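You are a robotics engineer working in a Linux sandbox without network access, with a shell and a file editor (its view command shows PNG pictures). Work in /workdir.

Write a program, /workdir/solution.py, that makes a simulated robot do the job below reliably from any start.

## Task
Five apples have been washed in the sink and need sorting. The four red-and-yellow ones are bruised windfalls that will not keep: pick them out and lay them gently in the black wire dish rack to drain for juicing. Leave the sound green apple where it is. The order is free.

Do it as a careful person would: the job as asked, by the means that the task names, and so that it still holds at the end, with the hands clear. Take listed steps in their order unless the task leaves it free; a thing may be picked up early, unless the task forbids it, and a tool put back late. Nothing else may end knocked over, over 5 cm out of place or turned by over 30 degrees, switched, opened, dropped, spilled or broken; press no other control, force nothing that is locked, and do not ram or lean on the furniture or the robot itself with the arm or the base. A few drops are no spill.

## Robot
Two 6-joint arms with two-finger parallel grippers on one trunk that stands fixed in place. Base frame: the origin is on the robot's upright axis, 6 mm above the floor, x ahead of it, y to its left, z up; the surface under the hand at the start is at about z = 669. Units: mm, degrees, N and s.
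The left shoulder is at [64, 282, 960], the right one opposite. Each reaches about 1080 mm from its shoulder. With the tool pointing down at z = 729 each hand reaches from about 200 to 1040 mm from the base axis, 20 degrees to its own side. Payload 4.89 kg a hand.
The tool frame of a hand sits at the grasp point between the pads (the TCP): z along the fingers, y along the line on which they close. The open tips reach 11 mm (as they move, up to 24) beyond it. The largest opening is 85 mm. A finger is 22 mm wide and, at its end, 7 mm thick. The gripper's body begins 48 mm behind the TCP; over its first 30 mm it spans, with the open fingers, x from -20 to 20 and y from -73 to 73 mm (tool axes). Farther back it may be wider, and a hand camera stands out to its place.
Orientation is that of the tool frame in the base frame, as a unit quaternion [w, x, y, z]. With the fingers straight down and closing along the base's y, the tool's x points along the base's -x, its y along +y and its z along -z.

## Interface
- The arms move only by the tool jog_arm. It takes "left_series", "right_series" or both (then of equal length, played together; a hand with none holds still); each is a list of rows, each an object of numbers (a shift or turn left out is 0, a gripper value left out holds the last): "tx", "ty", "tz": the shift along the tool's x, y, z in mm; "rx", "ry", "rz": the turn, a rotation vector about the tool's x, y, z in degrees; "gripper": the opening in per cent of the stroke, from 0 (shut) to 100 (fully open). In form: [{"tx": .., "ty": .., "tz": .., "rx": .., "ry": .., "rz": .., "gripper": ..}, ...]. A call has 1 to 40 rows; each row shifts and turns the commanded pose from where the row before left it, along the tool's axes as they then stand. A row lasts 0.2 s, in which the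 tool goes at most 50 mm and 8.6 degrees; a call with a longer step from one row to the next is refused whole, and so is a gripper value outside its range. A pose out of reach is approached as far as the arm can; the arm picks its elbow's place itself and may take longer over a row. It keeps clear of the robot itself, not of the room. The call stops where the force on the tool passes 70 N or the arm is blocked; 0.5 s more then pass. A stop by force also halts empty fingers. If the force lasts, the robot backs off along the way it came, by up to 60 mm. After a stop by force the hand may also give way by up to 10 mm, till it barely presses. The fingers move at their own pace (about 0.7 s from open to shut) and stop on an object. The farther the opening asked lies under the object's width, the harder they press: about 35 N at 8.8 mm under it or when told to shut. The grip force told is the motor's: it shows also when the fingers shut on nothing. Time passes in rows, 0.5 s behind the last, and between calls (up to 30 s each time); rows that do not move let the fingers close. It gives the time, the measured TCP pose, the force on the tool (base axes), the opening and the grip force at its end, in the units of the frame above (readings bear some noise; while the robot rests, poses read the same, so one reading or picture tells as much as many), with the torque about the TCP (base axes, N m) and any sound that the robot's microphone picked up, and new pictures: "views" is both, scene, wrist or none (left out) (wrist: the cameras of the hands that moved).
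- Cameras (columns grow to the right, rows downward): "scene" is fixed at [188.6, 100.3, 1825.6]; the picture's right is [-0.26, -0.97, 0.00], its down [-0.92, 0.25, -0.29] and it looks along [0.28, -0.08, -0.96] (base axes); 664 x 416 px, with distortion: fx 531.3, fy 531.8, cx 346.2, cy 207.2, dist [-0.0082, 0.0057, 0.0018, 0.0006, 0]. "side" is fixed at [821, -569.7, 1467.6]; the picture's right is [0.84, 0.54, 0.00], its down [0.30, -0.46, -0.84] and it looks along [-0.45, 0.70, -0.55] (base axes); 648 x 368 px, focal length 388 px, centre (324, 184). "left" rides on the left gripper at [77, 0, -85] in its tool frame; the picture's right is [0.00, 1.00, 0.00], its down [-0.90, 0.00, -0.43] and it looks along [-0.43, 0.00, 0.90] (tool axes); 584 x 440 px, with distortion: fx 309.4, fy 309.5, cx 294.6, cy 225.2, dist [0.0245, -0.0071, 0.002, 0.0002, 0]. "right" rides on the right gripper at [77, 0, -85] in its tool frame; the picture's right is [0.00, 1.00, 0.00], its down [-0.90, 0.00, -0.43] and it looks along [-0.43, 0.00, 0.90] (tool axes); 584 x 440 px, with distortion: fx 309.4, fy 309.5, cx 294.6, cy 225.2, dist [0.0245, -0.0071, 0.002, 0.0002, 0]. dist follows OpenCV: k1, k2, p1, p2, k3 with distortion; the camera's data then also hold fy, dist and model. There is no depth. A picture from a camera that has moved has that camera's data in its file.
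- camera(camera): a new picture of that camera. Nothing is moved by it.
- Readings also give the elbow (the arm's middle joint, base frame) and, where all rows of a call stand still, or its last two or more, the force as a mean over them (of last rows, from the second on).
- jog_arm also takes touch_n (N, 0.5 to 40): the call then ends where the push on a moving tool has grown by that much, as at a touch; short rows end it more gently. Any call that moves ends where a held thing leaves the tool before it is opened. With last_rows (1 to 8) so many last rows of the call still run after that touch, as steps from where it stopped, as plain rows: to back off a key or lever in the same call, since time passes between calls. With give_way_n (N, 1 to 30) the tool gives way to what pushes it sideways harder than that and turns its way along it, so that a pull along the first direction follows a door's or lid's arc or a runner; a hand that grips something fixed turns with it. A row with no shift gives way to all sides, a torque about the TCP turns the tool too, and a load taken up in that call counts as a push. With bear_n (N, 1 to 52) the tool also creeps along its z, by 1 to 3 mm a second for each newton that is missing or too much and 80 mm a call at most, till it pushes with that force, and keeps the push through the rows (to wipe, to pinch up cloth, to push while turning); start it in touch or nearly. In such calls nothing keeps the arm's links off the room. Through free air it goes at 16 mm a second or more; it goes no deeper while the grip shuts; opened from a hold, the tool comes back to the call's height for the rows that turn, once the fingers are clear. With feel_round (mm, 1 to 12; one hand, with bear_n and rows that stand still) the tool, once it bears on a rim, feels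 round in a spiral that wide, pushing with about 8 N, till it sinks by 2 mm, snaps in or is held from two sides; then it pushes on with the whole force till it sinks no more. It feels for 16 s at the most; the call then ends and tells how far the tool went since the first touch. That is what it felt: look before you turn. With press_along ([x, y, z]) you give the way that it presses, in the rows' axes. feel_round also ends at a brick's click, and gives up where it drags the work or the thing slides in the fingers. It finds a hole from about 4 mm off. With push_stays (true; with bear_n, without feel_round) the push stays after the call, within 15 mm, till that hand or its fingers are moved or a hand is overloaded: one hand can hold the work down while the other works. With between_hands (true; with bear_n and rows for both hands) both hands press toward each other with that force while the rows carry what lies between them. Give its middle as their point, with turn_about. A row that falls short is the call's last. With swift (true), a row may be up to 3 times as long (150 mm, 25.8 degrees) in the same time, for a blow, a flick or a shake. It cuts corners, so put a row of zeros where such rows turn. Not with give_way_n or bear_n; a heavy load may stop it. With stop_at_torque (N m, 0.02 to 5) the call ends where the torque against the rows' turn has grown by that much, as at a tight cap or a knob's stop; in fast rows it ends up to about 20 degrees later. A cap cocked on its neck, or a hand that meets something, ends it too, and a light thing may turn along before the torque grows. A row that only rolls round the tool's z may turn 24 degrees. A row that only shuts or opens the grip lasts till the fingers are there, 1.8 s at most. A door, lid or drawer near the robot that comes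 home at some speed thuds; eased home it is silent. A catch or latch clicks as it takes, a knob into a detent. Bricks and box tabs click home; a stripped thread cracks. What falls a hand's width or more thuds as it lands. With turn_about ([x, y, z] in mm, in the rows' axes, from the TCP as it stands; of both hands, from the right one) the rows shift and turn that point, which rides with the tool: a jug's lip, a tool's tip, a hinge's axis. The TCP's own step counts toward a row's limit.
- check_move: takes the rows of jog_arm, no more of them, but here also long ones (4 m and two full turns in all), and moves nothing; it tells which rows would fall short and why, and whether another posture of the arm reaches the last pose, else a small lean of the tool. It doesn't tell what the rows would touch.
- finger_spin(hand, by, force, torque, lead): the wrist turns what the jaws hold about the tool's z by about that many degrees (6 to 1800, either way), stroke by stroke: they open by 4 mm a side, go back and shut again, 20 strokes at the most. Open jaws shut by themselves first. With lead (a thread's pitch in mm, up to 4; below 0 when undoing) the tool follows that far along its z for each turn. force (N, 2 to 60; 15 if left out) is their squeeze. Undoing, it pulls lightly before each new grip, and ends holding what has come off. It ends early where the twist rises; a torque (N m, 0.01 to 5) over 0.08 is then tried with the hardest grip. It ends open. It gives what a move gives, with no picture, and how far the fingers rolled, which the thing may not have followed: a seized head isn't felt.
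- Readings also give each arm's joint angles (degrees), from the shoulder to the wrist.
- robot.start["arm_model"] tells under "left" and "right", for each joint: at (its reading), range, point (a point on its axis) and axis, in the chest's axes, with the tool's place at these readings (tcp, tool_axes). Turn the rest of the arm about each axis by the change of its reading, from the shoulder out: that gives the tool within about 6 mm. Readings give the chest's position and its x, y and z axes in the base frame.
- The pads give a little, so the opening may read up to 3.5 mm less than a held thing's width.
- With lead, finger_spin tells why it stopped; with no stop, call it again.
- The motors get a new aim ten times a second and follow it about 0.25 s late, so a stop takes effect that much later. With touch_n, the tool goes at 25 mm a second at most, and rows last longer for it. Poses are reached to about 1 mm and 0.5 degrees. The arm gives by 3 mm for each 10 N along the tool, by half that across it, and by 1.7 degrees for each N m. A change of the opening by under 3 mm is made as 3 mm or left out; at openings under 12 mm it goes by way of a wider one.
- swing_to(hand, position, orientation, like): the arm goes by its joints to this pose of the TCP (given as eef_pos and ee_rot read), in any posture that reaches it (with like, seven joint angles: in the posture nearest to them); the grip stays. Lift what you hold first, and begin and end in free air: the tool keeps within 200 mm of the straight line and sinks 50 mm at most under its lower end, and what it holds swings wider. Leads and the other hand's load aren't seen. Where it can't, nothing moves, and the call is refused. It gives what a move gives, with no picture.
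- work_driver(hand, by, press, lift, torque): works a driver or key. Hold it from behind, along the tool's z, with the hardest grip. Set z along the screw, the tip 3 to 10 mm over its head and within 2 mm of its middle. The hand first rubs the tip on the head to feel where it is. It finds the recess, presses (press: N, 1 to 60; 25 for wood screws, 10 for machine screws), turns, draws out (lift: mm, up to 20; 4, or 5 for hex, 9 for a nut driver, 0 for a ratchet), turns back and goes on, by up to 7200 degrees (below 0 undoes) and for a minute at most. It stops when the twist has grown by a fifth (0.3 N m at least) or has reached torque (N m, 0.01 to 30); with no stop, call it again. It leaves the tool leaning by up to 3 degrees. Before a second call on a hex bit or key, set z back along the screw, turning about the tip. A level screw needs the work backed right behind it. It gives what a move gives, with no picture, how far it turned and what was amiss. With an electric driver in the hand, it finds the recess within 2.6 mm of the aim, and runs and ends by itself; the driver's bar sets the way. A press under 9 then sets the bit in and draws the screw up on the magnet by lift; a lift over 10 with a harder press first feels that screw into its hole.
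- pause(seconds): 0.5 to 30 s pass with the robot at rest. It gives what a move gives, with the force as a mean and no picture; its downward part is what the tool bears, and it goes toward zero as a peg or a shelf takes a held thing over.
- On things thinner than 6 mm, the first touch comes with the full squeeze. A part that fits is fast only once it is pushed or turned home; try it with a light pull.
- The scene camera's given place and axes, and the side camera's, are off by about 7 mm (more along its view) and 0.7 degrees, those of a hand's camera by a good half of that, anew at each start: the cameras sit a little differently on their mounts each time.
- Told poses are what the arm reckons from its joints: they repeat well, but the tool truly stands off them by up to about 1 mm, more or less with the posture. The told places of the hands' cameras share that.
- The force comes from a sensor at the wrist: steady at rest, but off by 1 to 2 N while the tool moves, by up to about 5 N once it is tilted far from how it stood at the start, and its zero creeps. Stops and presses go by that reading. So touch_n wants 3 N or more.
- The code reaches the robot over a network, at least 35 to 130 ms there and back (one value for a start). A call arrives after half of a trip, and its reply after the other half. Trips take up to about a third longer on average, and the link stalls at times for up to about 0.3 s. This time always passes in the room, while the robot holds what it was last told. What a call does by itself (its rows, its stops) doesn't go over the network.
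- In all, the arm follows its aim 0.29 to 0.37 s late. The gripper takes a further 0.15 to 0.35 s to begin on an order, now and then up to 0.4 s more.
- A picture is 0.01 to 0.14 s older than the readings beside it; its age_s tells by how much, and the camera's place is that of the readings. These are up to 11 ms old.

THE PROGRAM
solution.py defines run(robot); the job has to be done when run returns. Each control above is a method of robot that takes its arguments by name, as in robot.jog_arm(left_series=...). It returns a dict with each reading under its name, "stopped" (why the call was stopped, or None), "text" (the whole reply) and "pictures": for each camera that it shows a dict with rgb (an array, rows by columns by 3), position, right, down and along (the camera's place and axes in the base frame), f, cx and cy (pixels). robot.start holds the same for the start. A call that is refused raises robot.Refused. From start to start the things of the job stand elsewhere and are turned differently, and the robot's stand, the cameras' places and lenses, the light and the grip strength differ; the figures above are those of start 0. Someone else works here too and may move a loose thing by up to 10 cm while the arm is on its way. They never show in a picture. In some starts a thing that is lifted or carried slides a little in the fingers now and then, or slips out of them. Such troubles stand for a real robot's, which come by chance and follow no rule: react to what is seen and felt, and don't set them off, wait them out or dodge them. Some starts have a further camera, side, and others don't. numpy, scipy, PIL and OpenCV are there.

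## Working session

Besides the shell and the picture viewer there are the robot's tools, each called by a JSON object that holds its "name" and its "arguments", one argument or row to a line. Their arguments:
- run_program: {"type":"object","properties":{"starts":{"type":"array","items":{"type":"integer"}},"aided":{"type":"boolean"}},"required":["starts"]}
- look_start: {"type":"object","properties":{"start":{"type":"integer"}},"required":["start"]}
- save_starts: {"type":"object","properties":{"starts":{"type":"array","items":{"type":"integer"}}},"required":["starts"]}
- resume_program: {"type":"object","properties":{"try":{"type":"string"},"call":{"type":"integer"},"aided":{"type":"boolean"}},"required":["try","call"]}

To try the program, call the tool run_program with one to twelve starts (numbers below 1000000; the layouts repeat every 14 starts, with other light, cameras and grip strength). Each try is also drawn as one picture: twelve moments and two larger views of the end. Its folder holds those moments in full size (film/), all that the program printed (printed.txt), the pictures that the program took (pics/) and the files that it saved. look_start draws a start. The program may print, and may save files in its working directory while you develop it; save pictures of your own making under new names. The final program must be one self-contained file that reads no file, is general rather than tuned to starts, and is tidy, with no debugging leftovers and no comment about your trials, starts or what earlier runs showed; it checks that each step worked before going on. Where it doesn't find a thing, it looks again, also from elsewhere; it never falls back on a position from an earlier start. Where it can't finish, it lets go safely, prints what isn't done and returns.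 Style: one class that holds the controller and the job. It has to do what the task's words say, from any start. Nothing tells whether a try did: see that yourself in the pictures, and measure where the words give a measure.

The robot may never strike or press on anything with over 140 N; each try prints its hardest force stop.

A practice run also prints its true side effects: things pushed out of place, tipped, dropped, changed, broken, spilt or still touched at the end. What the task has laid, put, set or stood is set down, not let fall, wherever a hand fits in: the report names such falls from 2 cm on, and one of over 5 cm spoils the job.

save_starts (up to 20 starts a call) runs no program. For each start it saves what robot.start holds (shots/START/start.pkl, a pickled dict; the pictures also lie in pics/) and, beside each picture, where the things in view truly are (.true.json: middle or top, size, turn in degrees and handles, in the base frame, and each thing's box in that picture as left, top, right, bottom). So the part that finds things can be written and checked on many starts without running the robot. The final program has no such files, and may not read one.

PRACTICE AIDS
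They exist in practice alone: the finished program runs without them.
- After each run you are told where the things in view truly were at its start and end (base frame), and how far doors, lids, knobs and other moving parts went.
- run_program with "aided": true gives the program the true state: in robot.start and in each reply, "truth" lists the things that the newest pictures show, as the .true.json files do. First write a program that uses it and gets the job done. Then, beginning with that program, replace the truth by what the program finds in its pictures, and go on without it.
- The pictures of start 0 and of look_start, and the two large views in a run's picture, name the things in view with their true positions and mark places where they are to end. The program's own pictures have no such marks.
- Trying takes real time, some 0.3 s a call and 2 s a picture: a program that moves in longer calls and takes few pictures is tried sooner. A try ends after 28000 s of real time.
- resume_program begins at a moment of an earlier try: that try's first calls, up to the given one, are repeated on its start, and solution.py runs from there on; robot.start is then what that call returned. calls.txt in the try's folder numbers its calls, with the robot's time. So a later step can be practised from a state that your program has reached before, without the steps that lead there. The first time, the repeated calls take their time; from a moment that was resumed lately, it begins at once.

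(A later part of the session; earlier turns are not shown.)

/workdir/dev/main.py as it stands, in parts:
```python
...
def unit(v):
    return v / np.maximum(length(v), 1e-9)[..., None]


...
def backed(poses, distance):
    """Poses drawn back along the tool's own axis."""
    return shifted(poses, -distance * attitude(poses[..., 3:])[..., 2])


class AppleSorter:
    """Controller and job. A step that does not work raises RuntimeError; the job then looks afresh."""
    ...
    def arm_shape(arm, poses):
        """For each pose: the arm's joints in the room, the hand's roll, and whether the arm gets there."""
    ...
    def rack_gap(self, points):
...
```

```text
truly, at the start (base frame, mm): windfall apple middle [387.0, 30.0, 704.0], turned 121.0 degrees; dish rack top [398.0, 266.0, 861.0], turned -173.0 degrees; windfall apple middle [425.0, -62.0, 704.0], turned 117.0 degrees; windfall apple middle [615.0, 65.0, 705.0], turned -110.0 degrees; windfall apple middle [618.0, -28.0, 704.0], turned 101.0 degrees; cutlery pot middle [509.0, 219.0, 912.0], turned -165.0 degrees; dish rack middle [458.0, 274.0, 890.0], turned -173.0 degrees; swivel spout middle [719.0, -227.0, 1089.0], turned to 0.0 degrees (shut -50.0, open 30.0); sponge pot middle [693.0, 372.0, 889.0], turned -173.0 degrees
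truly, at the end (base frame, mm): windfall apple middle [360.0, 326.0, 892.0], turned 90.0 degrees; dish rack top [398.0, 266.0, 861.0], turned -173.0 degrees; windfall apple middle [351.0, 201.0, 892.0], turned -154.0 degrees; windfall apple middle [443.0, 335.0, 893.0], turned -60.0 degrees; windfall apple middle [423.0, 212.0, 892.0], turned -49.0 degrees
truly, parts that move: swivel spout turns from -50 (shut) to 30 (open) degrees: 0 at the start, 0 to 0 on the way, 0 at the end; left sink window turns from 0 (shut) to 36 (open) degrees: 0 at the start, 0 to 0 on the way, 0 at the end; tap lever turns from 0 (shut) to 50 (open) degrees: -0 at the start, -0 to -0 on the way, -0 at the end
.5] [-0.5, 0.1, -1.4] 67.2 18.9 
  390.8 r go 3 [ 448.1  320.7 1030.6    5.    -5.    60. ] [-0.2  0.2 -0.7] [-0.2, 0.1, -1.2] 67.2 18.9 
   stays 44 True [ 457.6  273.2  860.9 -173.1    0.2] [ 0.   0.  -0.  -0.1] 0.37
   pic 44 w[360. 326. 896.][-0.  -0.5 -0.1]/0.98/1.03
     held [-0.3 -0.1 -0. ] [ 2.8 -0.2 -2.8] alt 133.6 [ 1.2  1.1 -3.6]
 LAY [  6.3 -63.9  35.5] [443.7 336.  896.2   5.   -5.   60. ] [11.7]
  395.0 r go 3 [ 448.   319.9 1030.2    5.    -5.    60. ] [0.1 0.3 0.2] [-0.2, 0.1, -1.2] 67.2 18.3 
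  400.9 r go 1 [444.3 333.6 916.1   5.   -5.   60. ] [-0.   0.1 -0.5] [-0.4, 0.6, -0.6] 67.2 19.0 
  404.4 r go 1 [443.8 335.6 899.2   5.   -5.   60. ] [ 0.2 -0.  -0. ] [-0.2, 0.3, -0.7] 67.2 19.0 
   pic 45 w[362. 323. 896.][ 1.8 -2.6 -0.2]/0.62/0.98
     held [-0.6 -0.3 -0.1] [ 2.5 -0.4 -2.9] alt 3.1 [ 1.6  0.9 -3.1]
    jog {'tz': 0.0} [444.0, 335.6, 899.2] [-0.17, 0.46, -0.8] 67.2 18.5 
    jog {'tz': 1.0} [443.8, 335.7, 898.0] [-0.18, 0.45, -0.95] 67.2 18.8 
    jog {'tz': 1.0} [443.8, 335.8, 897.6] [-0.2, 0.47, -0.92] 67.2 19.0 
    jog {'tz': 1.0} [443.6, 335.8, 896.2] [-0.19, 0.47, -1.04] 67.2 18.7 
    jog {'tz': 1.0} [443.8, 336.5, 895.2] [-0.08, 0.21, -0.92] 67.2 19.1 
    jog {'tz': 1.0} [444.0, 336.7, 894.2] [0.07, 0.32, -0.23] 67.2 18.8 
    jog {'tz': 1.0} [444.0, 336.6, 894.2] [0.25, 0.46, 0.05] 67.2 18.8 
    jog {'tz': 1.0} [444.0, 336.6, 894.1] [0.15, 0.11, 2.8] 67.2 18.6 
    jog {'gripper': 87.29411764705883} [443.7, 336.7, 892.2] [-0.17, 0.15, 1.7] 74.0 0.1 
  421.1 r go 1 [445.  331.2 936.8   4.9  -5.2  60. ] [-0.1  0.2  0.4] [-0.4, 0.5, 0.1] 74.0 0.0 
  423.2 r go 1 [ 447.6  320.3 1026.1    4.9   -5.2   60. ] [ 0.   0.  -0.4] [-0.5, 0.2, 0.0] 74.0 0.1 
  426.4 r go 3 [ 404.   276.7 1142.8   -5.     5.    80. ] [-0.6  0.7 -0.2] [-0.2, 0.2, -0.2] 74.0 0.0 
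   stays 46 True [ 457.6  274.1  860.7 -173.1    0. ] [ 0.   0.8 -0.2 -0.1] 0.68
   pic 46 w[352. 201. 896.][ 0.7 -0.3 -0.2]/1.00/1.02 w[423. 212. 896.][ 0.5  0.2 -0.4]/0.97/1.01 w[361. 326. 896.][ 0.8  0.3 -0.2]/0.95/1.04 w[444. 337. 896.][ 0.8  1.5 -1.3]/0.93/1.03
  430.7 r go 3 [ 536.9   38.8 1038.8    0.    15.    60. ] [-0.2 -0.   0.7] [0.1, -0.4, -0.7] 74.0 0.1 
   pic 47 G[528.  -5. 706.][ 0.6  0.  -3.2]/0.98/1.00
  436.3 r go 3 [ 280. -620. 1250.    0.    0.    0.] [-3.1  1.9  1.3] [0.0, 0.5, -0.2] 74.0 0.0 
Done: the four windfalls lie in the dish rack.
END 436.3 [array([114.,  60.,  36.]), array([41., 57., 35.]), array([ 90., -64.,  35.]), array([  6., -64.,  35.])]

start 13: the program ran to its end; ended at 63 s after 24 calls; force stops 0; side effects: none; picture: runs/006_start13/film.png
truly, at the start (base frame, mm): windfall apple middle [402.0, 96.0, 698.0], turned -173.0 degrees; dish rack top [307.0, 270.0, 850.0], turned -85.0 degrees; windfall apple middle [421.0, -62.0, 698.0], turned -173.0 degrees; windfall apple middle [498.0, 113.0, 699.0], turned -163.0 degrees; windfall apple middle [637.0, 22.0, 699.0], turned -112.0 degrees; cutlery pot middle [360.0, 383.0, 894.0], turned -76.0 degrees; dish rack middle [302.0, 331.0, 874.0], turned -85.0 degrees; sponge pot middle [700.0, 410.0, 883.0], turned -173.0 degrees; swivel spout middle [728.0, -189.0, 1084.0], turned to 0.0 degrees (shut -50.0, open 30.0)
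truly, at the end (base frame, mm): windfall apple middle [402.0, 96.0, 698.0], turned -173.0 degrees; dish rack top [307.0, 270.0, 850.0], turned -85.0 degrees; windfall apple middle [421.0, -62.0, 698.0], turned -173.0 degrees; windfall apple middle [498.0, 113.0, 699.0], turned -163.0 degrees; windfall apple middle [637.0, 22.0, 699.0], turned -112.0 degrees; cutlery pot middle [360.0, 383.0, 894.0], turned -76.0 degrees; dish rack middle [302.0, 331.0, 874.0], turned -85.0 degrees; sponge pot middle [700.0, 410.0, 883.0], turned -173.0 degrees
truly, parts that move: swivel spout turns from -50 (shut) to 30 (open) degrees: 0 at the start, 0 to 0 on the way, 0 at the end
  4.5 r go 2 [ 280. -620. 1250.    0.    0.    0.] [ 0.4 -0.6 -0.3] [0.4, 0.4, -0.1] 85.1 0.0 
  6.2 l go 1 [ 458.4  322.1 1250.     0.     0.     0. ] [-0.5  0.3  0.3] [-0.5, 0.0, -0.5] 85.1 0.1 
  8.0 l go 1 [ 450.  230. 1230.    0.   12.    0.] [ 0.5 -0.1 -0.6] [-0.1, 0.5, 0.3] 85.1 0.0 
  10.7 l go 1 [ 450.  -70. 1230.    0.   12.    0.] [-0.2  0.1  2.2] [0.0, 0.0, 0.1] 85.1 0.0 
 SINK 2 5 (array([521.1,  18.8, 665. ]), np.float64(6.9))
  16.7 l go 3 [ 352.1  334.6 1117.6  -10.     5.   -70. ] [ 0.4  0.2 -1.2] [0.2, -0.3, -0.2] 85.1 0.1 
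  21.7 l go 3 [ 403.   337.7 1103.8    0.    25.    10. ] [0.3 0.2 0.6] [-0.1, 0.9, 0.3] 85.1 0.1 
  26.5 l go 3 [ 353.9  314.6 1117.6   10.     5.    80. ] [-0.1 -0.1 -0.4] [0.1, 1.1, 0.1] 85.1 0.1 
  34.6 l go 3 [ 353.1  359.1 1185.5  -10.     5.   -60. ] [ 0.5 -0.3  0.5] [-0.1, 0.0, -0.4] 85.1 0.1 
  39.5 l go 3 [ 414.9  339.8 1172.8    0.    25.    10. ] [-0.3 -0.1 -0. ] [-0.4, 0.8, 0.3] 85.1 0.0 
  44.2 l go 3 [ 363.4  300.4 1185.5   10.     5.    80. ] [-0.6  0.1 -0.2] [0.2, 0.7, -0.1] 85.1 0.2 
  52.9 l go 3 [ 348.2  325.7 1078.8  -10.     5.   -70. ] [ 0.4 -0.9 -0.9] [-0.1, 0.3, 0.2] 85.1 0.0 
  57.8 l go 3 [ 396.2  336.5 1064.4    0.    25.    10. ] [-0.3  0.4  0.3] [-0.4, 0.8, -0.1] 85.1 0.0 
  62.8 l go 3 [ 347.4  330.1 1078.8   10.     5.    90. ] [ 0.1 -0.4 -0.2] [0.1, 0.7, -0.4] 85.1 0.0 
Stopped: the rack was not found again.
Not done: 4 of the 4 windfalls were not seen in the dish rack.
END 62.8 []

start 27: the program ran to its end; ended at 572 s after 218 calls; force stops 0; side effects: dish rack was pushed out of place; picture: runs/006_start27/film.png
truly, at the start (base frame, mm): windfall apple middle [402.0, 96.0, 706.0], turned -173.0 degrees; dish rack top [307.0, 270.0, 857.0], turned -85.0 degrees; windfall apple middle [421.0, -62.0, 706.0], turned -173.0 degrees; windfall apple middle [498.0, 113.0, 706.0], turned -163.0 degrees; windfall apple middle [637.0, 22.0, 706.0], turned -112.0 degrees; cutlery pot middle [360.0, 383.0, 901.0], turned -76.0 degrees; dish rack middle [302.0, 331.0, 882.0], turned -85.0 degrees; swivel spout middle [728.0, -189.0, 1091.0], turned to 0.0 degrees (shut -50.0, open 30.0); sponge pot middle [700.0, 410.0, 891.0], turned -173.0 degrees
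truly, at the end (base frame, mm): windfall apple middle [316.0, 291.0, 890.0], turned -93.0 degrees; dish rack top [383.0, 305.0, 858.0], turned -100.0 degrees; windfall apple middle [327.0, 370.0, 888.0], turned 83.0 degrees; windfall apple middle [469.0, 353.0, 885.0], turned -50.0 degrees; windfall apple middle [434.0, 250.0, 892.0], turned 84.0 degrees; cutlery pot middle [457.0, 431.0, 900.0], turned -85.0 degrees
truly, parts that move: swivel spout turns from -50 (shut) to 30 (open) degrees: 0 at the start, 0 to 0 on the way, 0 at the end; tap lever turns from 0 (shut) to 50 (open) degrees: -0 at the start, -0 to -0 on the way, -0 at the end; gas bottle valve turns from 0 (shut) to 180 (open) degrees: 0 at the start, 0 to 0 on the way, 0 at the end
SHORT stopped in row 12 (right hand): the force on the tool changed by as much as was asked; the commanded pose now lies on the row's line, as far along as the tool got
   pic 65 
     held [ 2.1 -1.3 -4.3] [ 0.1 -0.2  1.3] alt 8.1 [ 4.6 -2.6  6.9]
  532.2 r go 1 [318.9 283.6 942.9  -0.  -10.3 129.9] [ 0.2 -0.6  0.1] [-0.6, 1.1, -2.5] 66.0 15.6 
  534.4 r go 1 [ 328.7  271.9 1027.1   -0.   -10.3  129.9] [0.8 0.5 0.3] [-0.4, 0.8, -1.9] 66.0 15.7 
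  536.5 r go 3 [ 328.5  272.3 1024.6    0.   -10.   130. ] [-0.3 -0.3 -0.1] [0.0, 0.7, -1.9] 66.0 15.5 
   stays 66 True [393.7 364.8 853.8 -99.6   3.3] [ 0.7  0.7 -0.8  0.4] 0.33
   pic 66 w[466. 348. 890.][-3.3 -5.5  0.1]/0.68/0.99
     held [-0.3  0.5  0.6] [-2.3  1.6  6.1] alt 128.6 [ 1.6 -2.   2.5]
 LAY [ 89.4 -64.   36.1] [ 316.   289.6  894.8    0.   -10.  -150. ] [1.5]
  542.2 r go 3 [ 336.3  301.3 1027.8    0.   -10.  -150. ] [-0.5  0.6  0.2] [-0.2, 1.4, -1.1] 66.0 15.0 
  548.1 r go 1 [ 319.   291.3  914.5    0.   -10.  -150. ] [ 0.1  0.  -0.5] [-0.3, 1.3, -0.8] 66.0 15.6 
  551.5 r go 1 [ 316.5  289.8  897.8    0.   -10.  -150. ] [0.2 0.7 1.6] [-0.7, 1.5, 1.1] 66.0 15.6 !!SHORT stopped in row 13 (right hand): the force on the tool changed by as much as was asked; the commanded pose now lies on the row's line, as far along as the tool got
   pic 67 w[330. 367. 890.][ 3.4 -3.3 -2.7]/0.65/0.96
     held [ 2.7 -1.2 -3.2] [ 0.7 -0.1  2.4] alt 8.0 [4.9 4.1 5.5]
    jog {'gripper': 85.88235294117646} [316.7, 290.5, 899.4] [-0.59, 1.44, 0.48] 72.8 0.1 
  556.2 r go 1 [323.5 294.3 943.7  -0.2  -9.9 210.1] [-0.6  0.4 -0.2] [-0.5, 1.5, 0.0] 72.8 0.2 
  558.4 r go 1 [ 336.3  301.4 1027.2   -0.2   -9.9  210.1] [-0.4 -1.   0.7] [-0.6, 1.3, 0.2] 72.8 0.0 
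  562.4 r go 3 [ 395.3  303.1 1136.5   -5.     0.   150. ] [ 0.8  0.5 -0.6] [-0.7, 0.3, -0.4] 72.8 0.1 
   stays 68 True [393.5 364.3 854.1 -99.7   3.4] [ 0.4  0.3 -0.3  0.3] 0.55
   pic 68 w[316. 292. 895.][-0.2  0.9  0.3]/0.98/1.02 w[435. 250. 896.][ 1.4 -0.3 -0.3]/0.92/0.97 w[328. 368. 890.][ 1.4 -2.1 -2.6]/0.92/1.01 w[469. 351. 890.][-0.3 -2.   0.4]/0.92/1.01
  566.4 r go 3 [ 484.7   68.2 1045.7    0.    15.   130. ] [-1.2 -0.5  0.8] [-1.5, 0.4, 0.0] 72.8 0.1 
   pic 69 G[487.  26. 713.][1.4 0.2 1.6]/0.97/0.99
  572.4 r go 3 [ 280. -620. 1250.    0.    0.    0.] [0.7 1.2 1.2] [-0.6, 0.4, -0.2] 72.8 0.0 
Done: the four windfalls lie in the dish rack.
END 572.4 [array([ 87., -64.,  36.]), array([108.,  61.,  36.]), array([  9., -65.,  35.]), array([ 3., 76., 36.])]
```

```bash
cd /workdir; for s in 27 3; do grep -E "RACK|SINK|PLAN|!!|Trying|Stopped|stays|LAY" runs/006_start$s/printed.txt | cut -c1-210 | head -50; echo; done | head -62; grep -B8 -m1 "SHORT" runs/006_start3/printed.txt | cut -c1-200
```

```text
 SINK 2 5 (array([521.8,  24.1, 679.5]), np.float64(6.9))
 RACK [301.7 328.8 853.8 -85.5   4. ] [-0.6 -0.9  0.9 -0.5] 0.62 pot [-48.  60.   0.] mount [ 0.1 -5.8  1.7 -0.1  0.4  0.1]
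 SINK 6 5 (array([518. ,  28.5, 677.5]), np.float64(6.9))
  55.1 l go 3 [ 337.4  338.7 1133.9    0.    15.    50. ] [ 1.8 -4.6 -0.7] [-0.3, -0.1, -0.9] 85.2 0.0 !!SHORT stopped in row 13 (left hand): the arm was blocked (upper arm on something outside); the commanded 
Trying again: a move ended early (stopped in row 13 (left hand): the arm was blocked (upper arm on something outside); the commanded pose is now the measured one).
   stays 9 !!NO [301.7 328.8 853.8 -85.5   4. ] [-5.6 -0.9  0.9  2.5] 0.14
 RACK [309.7 328.8 853.5 -87.8   3.8] [ 0.  -1.   0.4  0.2] 0.63 pot [-48.  60.   0.] mount [ 0.1 -5.8  1.7 -0.1  0.4  0.1]
PLAN 4 left 8.4 [497.5 112.6 712.9   5.  -20.  120. ] [113.   60.   35.5] [  5. -20. -60.]
   stays 17 True [309.2 329.4 852.1 -87.7   4. ] [-0.4 -0.4 -0.7  0.3] 0.36
 LAY [113.1  58.5  35. ] [372.  221.4 895.1   5.  -20.  -60. ] [4.5]
  130.6 l go 1 [371.3 222.2 897.9   5.  -20.  -60. ] [-0.6  0.8  2.6] [2.0, 0.6, -0.5] 67.2 15.7 !!SHORT stopped in row 13 (left hand): the force on the tool changed by as much as was asked; the commanded pose 
   stays 19 True [309.2 329.2 853.5 -87.8   4.2] [-0.5 -0.6  0.8  0.2] 0.56
PLAN 3 left 6.3 [420.5 -62.7 712.9 -10.    5.  -60. ] [ 90.  -64.   35.5] [-10.   5.  10.]
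   stays 24 True [308.9 328.8 853.6 -87.6   3.5] [-0.6 -1.   0.2  0.4] 0.34
 LAY [ 89.9 -64.7  35.8] [247.4 238.5 893.9 -10.    5.   10. ] [12.3]
   stays 26 True [309.  328.8 854.4 -87.9   3.3] [-0.8 -0.1  1.1  0.1] 0.63
PLAN 2 left 4.6 [636.3  20.8 712.8   5.   -5.  -20. ] [  6.  -64.   35.5] [  5.  -5. 140.]
   stays 31 True [309.7 328.6 853.6 -88.    3.4] [-0.2 -0.3  0.6  0. ] 0.31
 LAY [  5.8 -63.8  36.2] [244.9 322.1 888.    5.   -5.  140. ] [9.5]
   stays 33 !!NO [309.7 328.6 853.6 -88.    3.4] [-37.2 -19.3  -1.4   7. ] -0.02
 RACK [353.8 347.8 853.8 -95.1   4.4] [-0.5 -0.8  0.3 -0.1] 0.6 pot [-77.  56.   0.] mount [ 0.1 -5.8  1.7 -0.1  0.4  0.1]
PLAN 3 left 17.5 [303.8 470.4 879.3  15.   10.  100. ] [113.   60.   35.5] [  15.   10. -120.]
Trying again: the way in to the windfall is no longer free.
   stays 39 !!NO [353.8 347.8 853.8 -95.1   4.4] [-12.5  -5.8   0.3   0.9] -0.17
 RACK [367.1 353.2 853.7 -95.8   4.5] [ 0.1 -0.3  0.2  0.2] 0.63 pot [-76.  56.   0.] mount [ 0.1 -5.8  1.7 -0.1  0.4  0.1]
PLAN 3 left 17.4 [318.1 476.4 879.   15.   10.  100. ] [113.   60.   35.5] [  15.   10. -120.]
   stays 47 True [366.9 353.9 852.1 -95.8   4.8] [-0.2  0.4 -0.9  0.2] 0.4
 LAY [112.   60.5  36.1] [ 415.3  239.8  898.5   15.    10.  -120. ] [5.1]
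   stays 49 True [366.8 353.5 853.3 -95.8   3.8] [-1.2 -0.1 -0.7  0.2] 0.61
PLAN 2 left 2.3 [319.3 411.5 885.5   0.    0.    0. ] [  6.  -64.   35.5] [0. 0. 0.]
   stays 54 True [366.4 353.2 853.9 -95.7   3.3] [-1.5 -0.4 -0.7  0.3] 0.49
 LAY [  6.2 -64.3  34.9] [301.9 355.4 888.7   0.    0.    0. ] [14.2]
   stays 56 True [367.  353.1 853.8 -95.8   3.6] [-1.  -0.4 -0.5  0.2] 0.68
PLAN 1 right 9.6 [401.8  96.1 712.8   0.  -10.  130. ] [ 90.  -64.   35.5] [  0. -10. 140.]
 RACK [393.7 364.5 854.2 -99.7   3.4] [ 0.7  0.5 -0.2  0.3] 0.61 pot [-77.  50.   0.] mount [-0.7 -0.4  3.8 -0.2 -0.  -0.5]
   stays 64 True [393.7 364.8 853.9 -99.7   3.3] [ 0.6  0.8 -0.7  0.3] 0.34
 LAY [ 89.  -66.5  32.9] [313.4 290.2 891.6   0.  -10.  130. ] [3.3]
  529.0 r go 1 [313.7 289.8 894.6   0.  -10.  130. ] [ 0.1 -0.   4. ] [-0.4, 1.4, -0.8] 66.0 15.5 !!SHORT stopped in row 12 (right hand): the force on the tool changed by as much as was asked; the commanded pos
   stays 66 True [393.7 364.8 853.8 -99.6   3.3] [ 0.7  0.7 -0.8  0.4] 0.33
 LAY [ 89.4 -64.   36.1] [ 316.   289.6  894.8    0.   -10.  -150. ] [1.5]
  551.5 r go 1 [ 316.5  289.8  897.8    0.   -10.  -150. ] [0.2 0.7 1.6] [-0.7, 1.5, 1.1] 66.0 15.6 !!SHORT stopped in row 13 (right hand): the force on the tool changed by as much as was asked; the commanded p
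   stays 68 True [393.5 364.3 854.1 -99.7   3.4] [ 0.4  0.3 -0.3  0.3] 0.55

 SINK 2 5 (array([549.7, -90.1, 674.6]), np.float64(-4.5))
 RACK [586.7 207.5 865.5  88.4   0.2] [-0.7  0.5 -0.4  0.4] 0.59 pot [-43.  56.   0.] mount [-2.6 -4.1 -5.5  0.1  0.  -0.1]
 SINK 6 4 (array([545.3, -91.5, 678.4]), np.float64(-4.5))
   stays 9 True [586.4 207.5 865.2  88.4   0.2] [-1.   0.5 -0.6  0.4] 0.64
PLAN 4 left 10.8 [ 602.4 -116.7  714.1    0.    25.   -80. ] [42.  57.  35.5] [ 0. 25. 60.]
Trying again: the way in to the windfall is no longer free.
   stays 13 True [586.5 207.7 865.5  88.4   0.1] [-0.9  0.7 -0.5  0.4] 0.64
PLAN 4 left 10.7 [ 602.4 -116.5  714.1    0.    25.   -80. ] [42.  57.  35.5] [ 0. 25. 60.]
  120.6 l go 3 [ 559.3  300.7 1023.4    0.    25.    60. ] [  52.9 -472.5 -121.8] [-0.5, -0.6, -1.6] 66.3 12.7 !!SHORT None
Trying again: a move ended early (None).
  121.5 l go 3 [ 612.7 -172.7  836.7    0.    25.   -80. ] [-1.4  3.  82.2] [-0.3, -1.2, -2.2] 66.3 12.6 !!SHORT None
Trying again: a move ended early (None).
  122.4 l go 3 [ 612.7 -172.7  836.7    0.    25.   -80. ] [-2.3  4.  90.8] [-0.2, -0.7, -1.8] 66.3 11.9 !!SHORT None
Trying again: a move ended early (None).
  123.3 l go 3 [ 612.7 -172.7  836.7    0.    25.   -80. ] [-3.1  4.9 99.6] [0.2, -0.2, -2.0] 66.3 12.2 !!SHORT None
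Trying again: a move ended early (None).
  124.2 l go 3 [ 612.7 -172.7  836.7    0.    25.   -80. ] [ -4.7   6.6 111. ] [-0.5, -0.9, -1.0] 66.3 12.0 !!SHORT None
Trying again: a move ended early (None).
  125.1 l go 3 [ 612.7 -172.7  836.7    0.    25.   -80. ] [ -5.5   7.3 119.1] [-0.4, -0.8, -1.2] 66.3 12.1 !!SHORT None
  108.9 l go 2 [ 606.8 -139.5  763.9    0.    25.   -80. ] [ 0.6 -0.1  0.1] [-1.4, -0.4, 0.1] 80.4 0.1 
   pic 16 G[508. -89. 714.][ 0.1 -0.2 -0.6]/1.00/1.01 w[ 603. -117.  714.][-0.2  0.4  0.3]/1.00/1.00 w[618. -33. 714.][0.2 0.7 0.4]/0.98/1.02
  113.0 l go 2 [ 602.8 -116.6  713.8    0.    25.   -80. ] [-0.   0.3  0.1] [-0.4, -0.9, 0.3] 80.4 0.1 
    jog {'gripper': 77.17647058823529} [602.8, -116.4, 714.0] [-0.54, -0.81, 0.33] 66.9 1.2 
    jog {'gripper': 72.23529411764707} [602.8, -116.5, 714.3] [-0.5, -1.05, 0.93] 66.3 12.3 
   pic 17 w[619. -34. 714.][0.6 0.2 0.4]/0.93/1.02 G[508. -89. 714.][ 0.  -0.5 -0.6]/0.67/1.01
     held [-0.3 -0.   0.4] [-0.7  0.7  0.7] alt -0.1 [-0.2  0.4  0.3]
  119.4 l go 1 [ 612.7 -172.8  836.2    0.    25.   -80. ] [ 0.1 -0.1 -0.3] [-0.8, -0.5, -2.3] 66.3 12.4 
  120.6 l go 3 [ 559.3  300.7 1023.4    0.    25.    60. ] [  52.9 -472.5 -121.8] [-0.5, -0.6, -1.6] 66.3 12.7 !!SHORT None
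```

View /workdir/runs/006_start27/film.png

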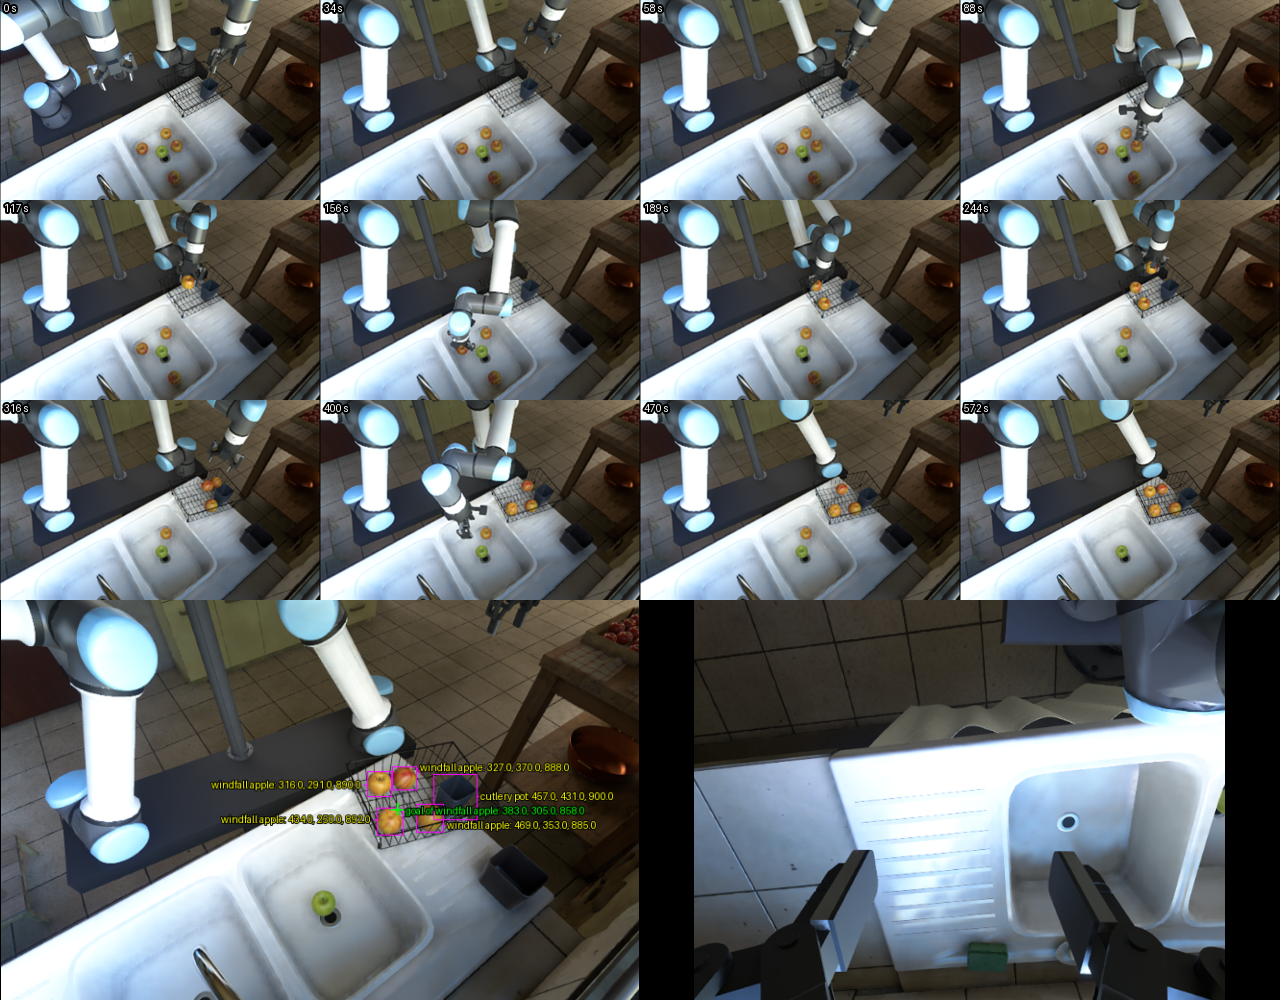

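```bash
cd /workdir/dev; cat > tsh.py <<'E'
import pickle
from main import *
np.set_printoptions(precision=1,suppress=True,linewidth=200)
rob=SimpleNamespace(start=pickle.load(open('../shots/7/start.pkl','rb')))
S=pickle.load(open('../runs/006_start27/shots.pkl','rb'))
A=AppleSorter(rob);arm=A.arms[0]
def gaps(n,h):
    A.rack,A.pot=S[n]['rack'],S[n]['pot']
    side=np.array([-np.sin(np.radians(h)),np.cos(np.radians(h)),0])
    return A.rack_gap(arm.base-np.outer([60,100,134,150,170,200],side))
def hd(p): 
    s=A.arm_shape(arm,np.array([p],float));print(s.heading,unit(s.elbow-s.shoulder));return s.heading[0]
print(gaps(14,hd([339.2,334,1133,0,15,50])))
print(gaps(38,hd([244.9,322.1,888,5,-5,140])),gaps(38,hd(backed(np.array([244.9,322.1,888,5,-5,140]),135))))
for h in range(40,75,5): print(h,gaps(65,h))
for n,s in enumerate(S[:60]): print(n,s['state']['left_joint angles'][:2],end='; ')
E
python tsh.py; cd ..; grep -E "RACK|PLAN|!!|Trying|stays|LAY|jog|pic" runs/006_start4/printed.txt | cut -c1-200 | sed -n 1,62p
python - <<'E'
import pickle,numpy as np,cv2
S=pickle.load(open('/workdir/runs/006_start4/shots.pkl','rb'))
ims=[np.asarray(S[i]['pic']['rgb'],np.uint8) for i in (11,12,13,22,23,37)]
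cv2.imwrite('/workdir/dev/m.png',np.vstack([np.hstack(ims[:3]),np.hstack(ims[3:])])[:,:,::-1])
E
```

```text
[17.8] [[-0.4 -0.1  0.9]]
[106.2  95.1  85.8  81.4  75.9  67.6]
[10.9] [[-0.6 -0.1  0.8]]
[10.4] [[-0.6 -0.1  0.8]]
[156.  144.7 135.1 130.6 124.9 116.4] [156.5 145.5 136.1 131.7 126.2 118. ]
40 [166.3 136.  110.3  98.3  83.3  61.1]
45 [163.2 130.8 103.4  90.6  74.7  51.4]
50 [160.4 126.2  97.4  83.9  67.3  43.3]
55 [158.  122.3  92.2  78.3  61.1  36.8]
60 [156.1 119.1  88.   73.7  56.1  32.2]
65 [154.6 116.6  84.8  70.1  52.4  29.3]
70 [153.5 114.8  82.5  67.7  49.9  27.9]
0 [7.2, -2.1]; 1 [36.2, 25.0]; 2 [-8.4, -22.8]; 3 [-10.0, -7.2]; 4 [-8.2, -22.7]; 5 [-14.1, -21.9]; 6 [-9.9, -4.8]; 7 [-5.4, -19.2]; 8 [21.8, 25.7]; 9 [-18.7, -27.2]; 10 [-11.9, -24.4]; 11 [-10.2, -8.0]; 12 [-11.7, -24.7]; 13 [16.5, 12.9]; 14 [25.6, 33.1]; 15 [24.8, 36.5]; 16 [24.4, 40.6]; 17 [-7.5, -41.4]; 18 [0.2, -18.9]; 19 [20.1, -24.2]; 20 [38.2, 21.0]; 21 [35.8, 30.3]; 22 [36.6, 36.2]; 23 [37.2, 41.2]; 24 [-6.6, -44.0]; 25 [0.7, -36.4]; 26 [-5.3, -18.5]; 27 [26.3, 29.7]; 28 [26.7, 35.3]; 29 [26.0, 42.7]; 30 [25.7, 48.3]; 31 [-10.9, -41.5]; 32 [-10.8, -39.5]; 33 [-36.7, -53.4]; 34 [-8.8, -22.0]; 35 [-10.3, -7.1]; 36 [-11.2, -23.2]; 37 [16.7, 13.0]; 38 [-44.0, -20.6]; 39 [-29.9, -32.4]; 40 [-13.1, -17.2]; 41 [-11.4, -1.0]; 42 [-13.1, -17.2]; 43 [16.6, 13.1]; 44 [-42.9, -17.7]; 45 [-43.3, -17.2]; 46 [-43.2, -15.3]; 47 [12.7, -27.6]; 48 [9.8, -8.7]; 49 [14.0, -22.9]; 50 [38.6, 18.6]; 51 [-29.0, -38.7]; 52 [-29.4, -36.5]; 53 [-29.6, -31.3]; 54 [-17.6, -41.0]; 55 [-17.4, -34.1]; 56 [0.3, -10.2]; 57 [31.2, 30.2]; 58 [-68.8, -27.2]; 59 [-68.9, -27.2];  RACK [420.5 171.8 859.3 -29.4   4.8] [ 0.8 -1.6  0.5 -0.4] 0.74 pot [-43.  53.   0.] mount [ 2.5  0.7 -0.4  0.1 -0.2  0.2]
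   stays 6 True [420.8 171.9 859.2 -29.4   4.9] [ 1.1 -1.5  0.5 -0.4] 0.79
   pic 6 w[ 401. -193.  718.][ 1.1 -1.4  3.9]/1.00/0.99 w[ 550. -206.  719.][-0.1 -0.7  4.1]/1.00/1.00 G[ 483. -122.  718.][-67.2  82.6   3.8]/0.98/0.97 w[ 609. -100.  718.][-0.5 -1.4  2.9]/0.87/1.02 
   pic 7 w[402. -30. 719.][ 1.7 -1.1  3.2]/1.00/1.00 w[ 401. -193.  718.][ 0.8 -1.3  4. ]/1.00/0.98 w[ 550. -205.  718.][-0.5 -0.4  3.8]/1.00/0.98 w[ 609. -100.  719.][-0.9 -1.4  3.1]/1.00/1.02 G[ 483
PLAN 4 left 7.9 [ 549.5 -205.4  718.3    5.    20.    40. ] [42.  57.  35.5] [  5.  20. -60.]
    jog {'gripper': 94.11764705882354} [570.3, -123.9, 1049.8] [-0.08, -0.25, 0.45] 80.6 0.0 
   pic 8 w[ 550. -205.  718.][-0.1 -0.4  3.9]/1.00/0.98 G[ 483. -120.  718.][ 1.2 -1.4  2.9]/1.00/1.00 w[ 609. -101.  719.][-0.9 -1.7  3.1]/0.95/1.02 w[ 402. -193.  719.][ 2.3 -0.9  4. ]/0.82/0.98 w[4
   pic 9 w[ 550. -205.  718.][-0.4 -0.5  3.9]/1.00/0.98 G[ 483. -122.  718.][ 1.2 -2.5  3. ]/1.00/1.00 w[ 403. -194.  718.][ 2.8 -1.6  3.9]/0.62/0.98 w[ 608. -103.  718.][-2.5 -4.   2.9]/0.52/1.00
    jog {'gripper': 77.17647058823529} [549.8, -205.6, 717.6] [-0.51, -0.09, 0.62] 66.5 0.2 
    jog {'gripper': 71.76470588235294} [549.9, -205.6, 717.7] [-0.45, -0.05, 0.7] 62.7 3.3 
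    jog {'gripper': 67.29411764705883} [550.0, -205.6, 717.9] [-0.21, -0.05, 0.92] 62.3 12.7 
   pic 10 
   stays 11 True [420.3 172.6 858.8 -29.4   4.9] [ 0.6 -0.9 -0.3 -0.4] 0.41
   pic 11 
 LAY [41.9 57.  35.3] [483.2 198.9 898.8   5.   20.  -60. ] [5.9]
  91.8 l go 1 [483.5 197.9 901.6   5.   20.  -60. ] [ 0.2 -1.1  1.9] [-0.1, -1.3, 0.9] 62.3 12.2 !!SHORT stopped in row 12 (left hand): the force on the tool changed by as much as was asked; the comma
   pic 12 
    jog {'gripper': 84.23529411764704} [483.7, 196.8, 903.5] [0.21, -0.7, 0.9] 71.4 0.1 
   stays 13 True [420.5 172.3 859.4 -29.3   4.8] [ 0.8 -1.1  0.6 -0.3] 0.7
   pic 13 G[ 481. -121.  718.][81.4 70.7  3.9]/1.00/0.97 w[483. 194. 899.][ 0.2 -1.3 -0.1]/0.95/1.01 w[ 610. -101.  718.][-0.1 -1.9  2.8]/0.88/1.00 w[401. -29. 718.][ 1.2 -0.5  2.7]/0.78/1.00
   pic 14 w[402. -30. 719.][ 1.7 -1.4  3.1]/1.00/1.00 w[ 401. -194.  719.][ 0.8 -1.7  4.1]/1.00/0.99 w[ 609. -101.  718.][-0.9 -1.7  2.9]/1.00/1.01 G[ 483. -121.  718.][ 0.8 -1.7  2.8]/0.97/0.99
PLAN 3 left 9.2 [ 609.1 -100.7  718.4   15.    10.   -40. ] [114.   60.   35.5] [ 15.  10. -60.]
    jog {'gripper': 94.11764705882354} [526.9, -175.2, 1051.8] [0.26, -0.13, 0.2] 80.9 0.0 
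   pic 15 w[ 609. -100.  719.][-1.4 -0.8  3. ]/1.00/1.02 G[ 483. -120.  718.][ 1.  -0.7  2.9]/0.83/0.99
   pic 16 w[608. -99. 718.][-1.8  0.1  2.9]/0.98/1.01
    jog {'gripper': 77.17647058823529} [608.3, -99.1, 717.7] [0.2, -0.41, 0.92] 68.4 6.4 
    jog {'gripper': 74.00000000000001} [608.3, -99.2, 717.9] [0.23, -0.43, 1.05] 68.4 13.2 
   pic 17 
   stays 18 True [420.2 172.9 858.9 -29.4   4.9] [ 0.5 -0.6  0.3 -0.4] 0.39
   pic 18 w[483. 194. 899.][-0.1 -0.7 -0.4]/1.00/1.01 w[401. -30. 718.][ 0.8 -0.6  2.9]/0.62/0.99
 LAY [114.   59.6  34.5] [547.1 166.3 899.2  15.   10.  -60. ] [4.6]
  150.9 l go 1 [546.7 165.5 902.   15.   10.  -60. ] [ 0.5 -0.7  2.1] [0.0, -0.5, 0.4] 68.4 13.5 !!SHORT stopped in row 13 (left hand): the force on the tool changed by as much as was asked; the comma
   pic 19 w[476. 175. 897.][-0.3 -3.  -4.2]/0.63/1.03
    jog {'gripper': 88.70588235294119} [547.2, 164.8, 904.1] [0.03, -0.27, 0.47] 75.6 0.0 
   stays 20 True [420.3 171.9 859.3 -29.4   4.8] [ 0.6 -1.5  0.4 -0.4] 0.67
   pic 20 w[476. 174. 898.][ 0.4 -4.2 -3.9]/1.00/1.03 G[ 482. -120.  719.][82.  72.2  4. ]/0.97/1.01 w[549. 160. 899.][ 0.6 -0.7 -0. ]/0.93/1.03 w[401. -31. 719.][ 0.5 -1.9  3.2]/0.90/0.98
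   pic 21 w[402. -30. 718.][ 1.5 -1.1  2.8]/1.00/1.00 G[ 483. -121.  718.][ 0.8 -1.5  2.9]/1.00/0.99 w[ 401. -193.  719.][ 0.7 -1.4  4.2]/1.00/0.99
PLAN 2 right 7.2 [401.5 -30.1 718.3  -5.  -15.  130. ] [ 90.  -64.   35.5] [ -5. -15.  50.]
 RACK [420.6 172.1 858.1 -29.8   5. ] [ 0.6 -1.6 -0.6 -0.8] 0.63 pot [-41.  52.   0.] mount [-0.4  2.5 -8.8 -0.2  0.1  0.3]
    jog {'gripper': 94.11764705882354} [461.0, 198.9, 1137.9] [0.05, -0.38, 0.13] 80.6 0.0 
   pic 25 w[402. -31. 718.][ 2.4 -2.4  2.9]/1.00/1.00
   pic 26 w[403. -32. 718.][ 3.5 -3.3  2.9]/1.00/0.98
    jog {'gripper': 77.17647058823529} [403.8, -32.3, 718.4] [0.77, -0.39, 0.55] 66.1 0.0 
    jog {'gripper': 71.29411764705881} [403.8, -32.4, 718.5] [0.77, -0.52, 0.72] 63.1 3.9 
    jog {'gripper': 67.76470588235294} [403.8, -32.4, 718.6] [0.68, -0.66, 1.0] 62.7 13.0 
   pic 27 
   stays 28 True [420.2 172.3 857.4 -29.5   4.3] [ 0.4 -1.3 -2.1 -0.5] 0.39
   pic 28 
 LAY [ 90.1 -64.3  36.6] [465.8  69.5 888.3  -5.  -15.   50. ] [12.9]
  235.1 r go 1 [465.1  69.1 891.2  -5.  -15.   50. ] [-0.9 -0.2  2.7] [0.1, -0.7, 0.6] 62.7 12.3 !!SHORT stopped in row 13 (right hand): the force on the tool changed by as much as was asked; the comm
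   pic 29 
    jog {'gripper': 84.23529411764704} [464.1, 68.8, 893.9] [-0.06, -0.8, 0.3] 71.8 0.0 
   stays 30 True [420.6 172.3 857.8 -29.8   5. ] [ 0.7 -1.5 -1.2 -0.8] 0.65
   pic 30 w[476. 174. 896.][ 0.4 -3.4 -5.7]/0.98/1.03 w[466.  69. 888.][ 0.3 -1.4 -0.8]/0.95/1.03 w[539. 140. 896.][ 0.2 -2.2 -6.4]/0.88/1.05
   pic 31 w[ 401. -192.  718.][ 0.8 -0.2  3.9]/1.00/0.98 G[ 483. -120.  718.][ 1.1 -1.2  2.8]/1.00/0.99 w[468.  70. 888.][ 1.9 -0.1 -0.8]/0.95/1.03
PLAN 1 right 5.2 [ 400.8 -192.2  718.4   -5.     0.   -70. ] [  6.  -64.   35.5] [-5.  0. 30.]
    jog {'gripper': 94.11764705882354} [555.9, -91.9, 1051.1] [0.46, 0.49, -0.06] 80.2 0.0 
   pic 32 G[ 481. -120.  718.][-0.9 -1.1  3. ]/1.00/1.00 w[ 400. -192.  718.][-0.1 -0.   3.9]/1.00/0.99
   pic 33 w[ 400. -191.  718.][-0.4  0.9  3.9]/1.00/0.97 G[ 480. -120.  719.][-1.7 -0.9  3. ]/0.72/1.00
    jog {'gripper': 77.17647058823529} [399.7, -190.6, 718.0] [0.26, 0.12, 0.68] 67.3 2.8 
    jog {'gripper': 72.70588235294117} [399.7, -190.6, 718.3] [0.18, 0.22, 0.99] 66.9 12.9 
   pic 34 
```

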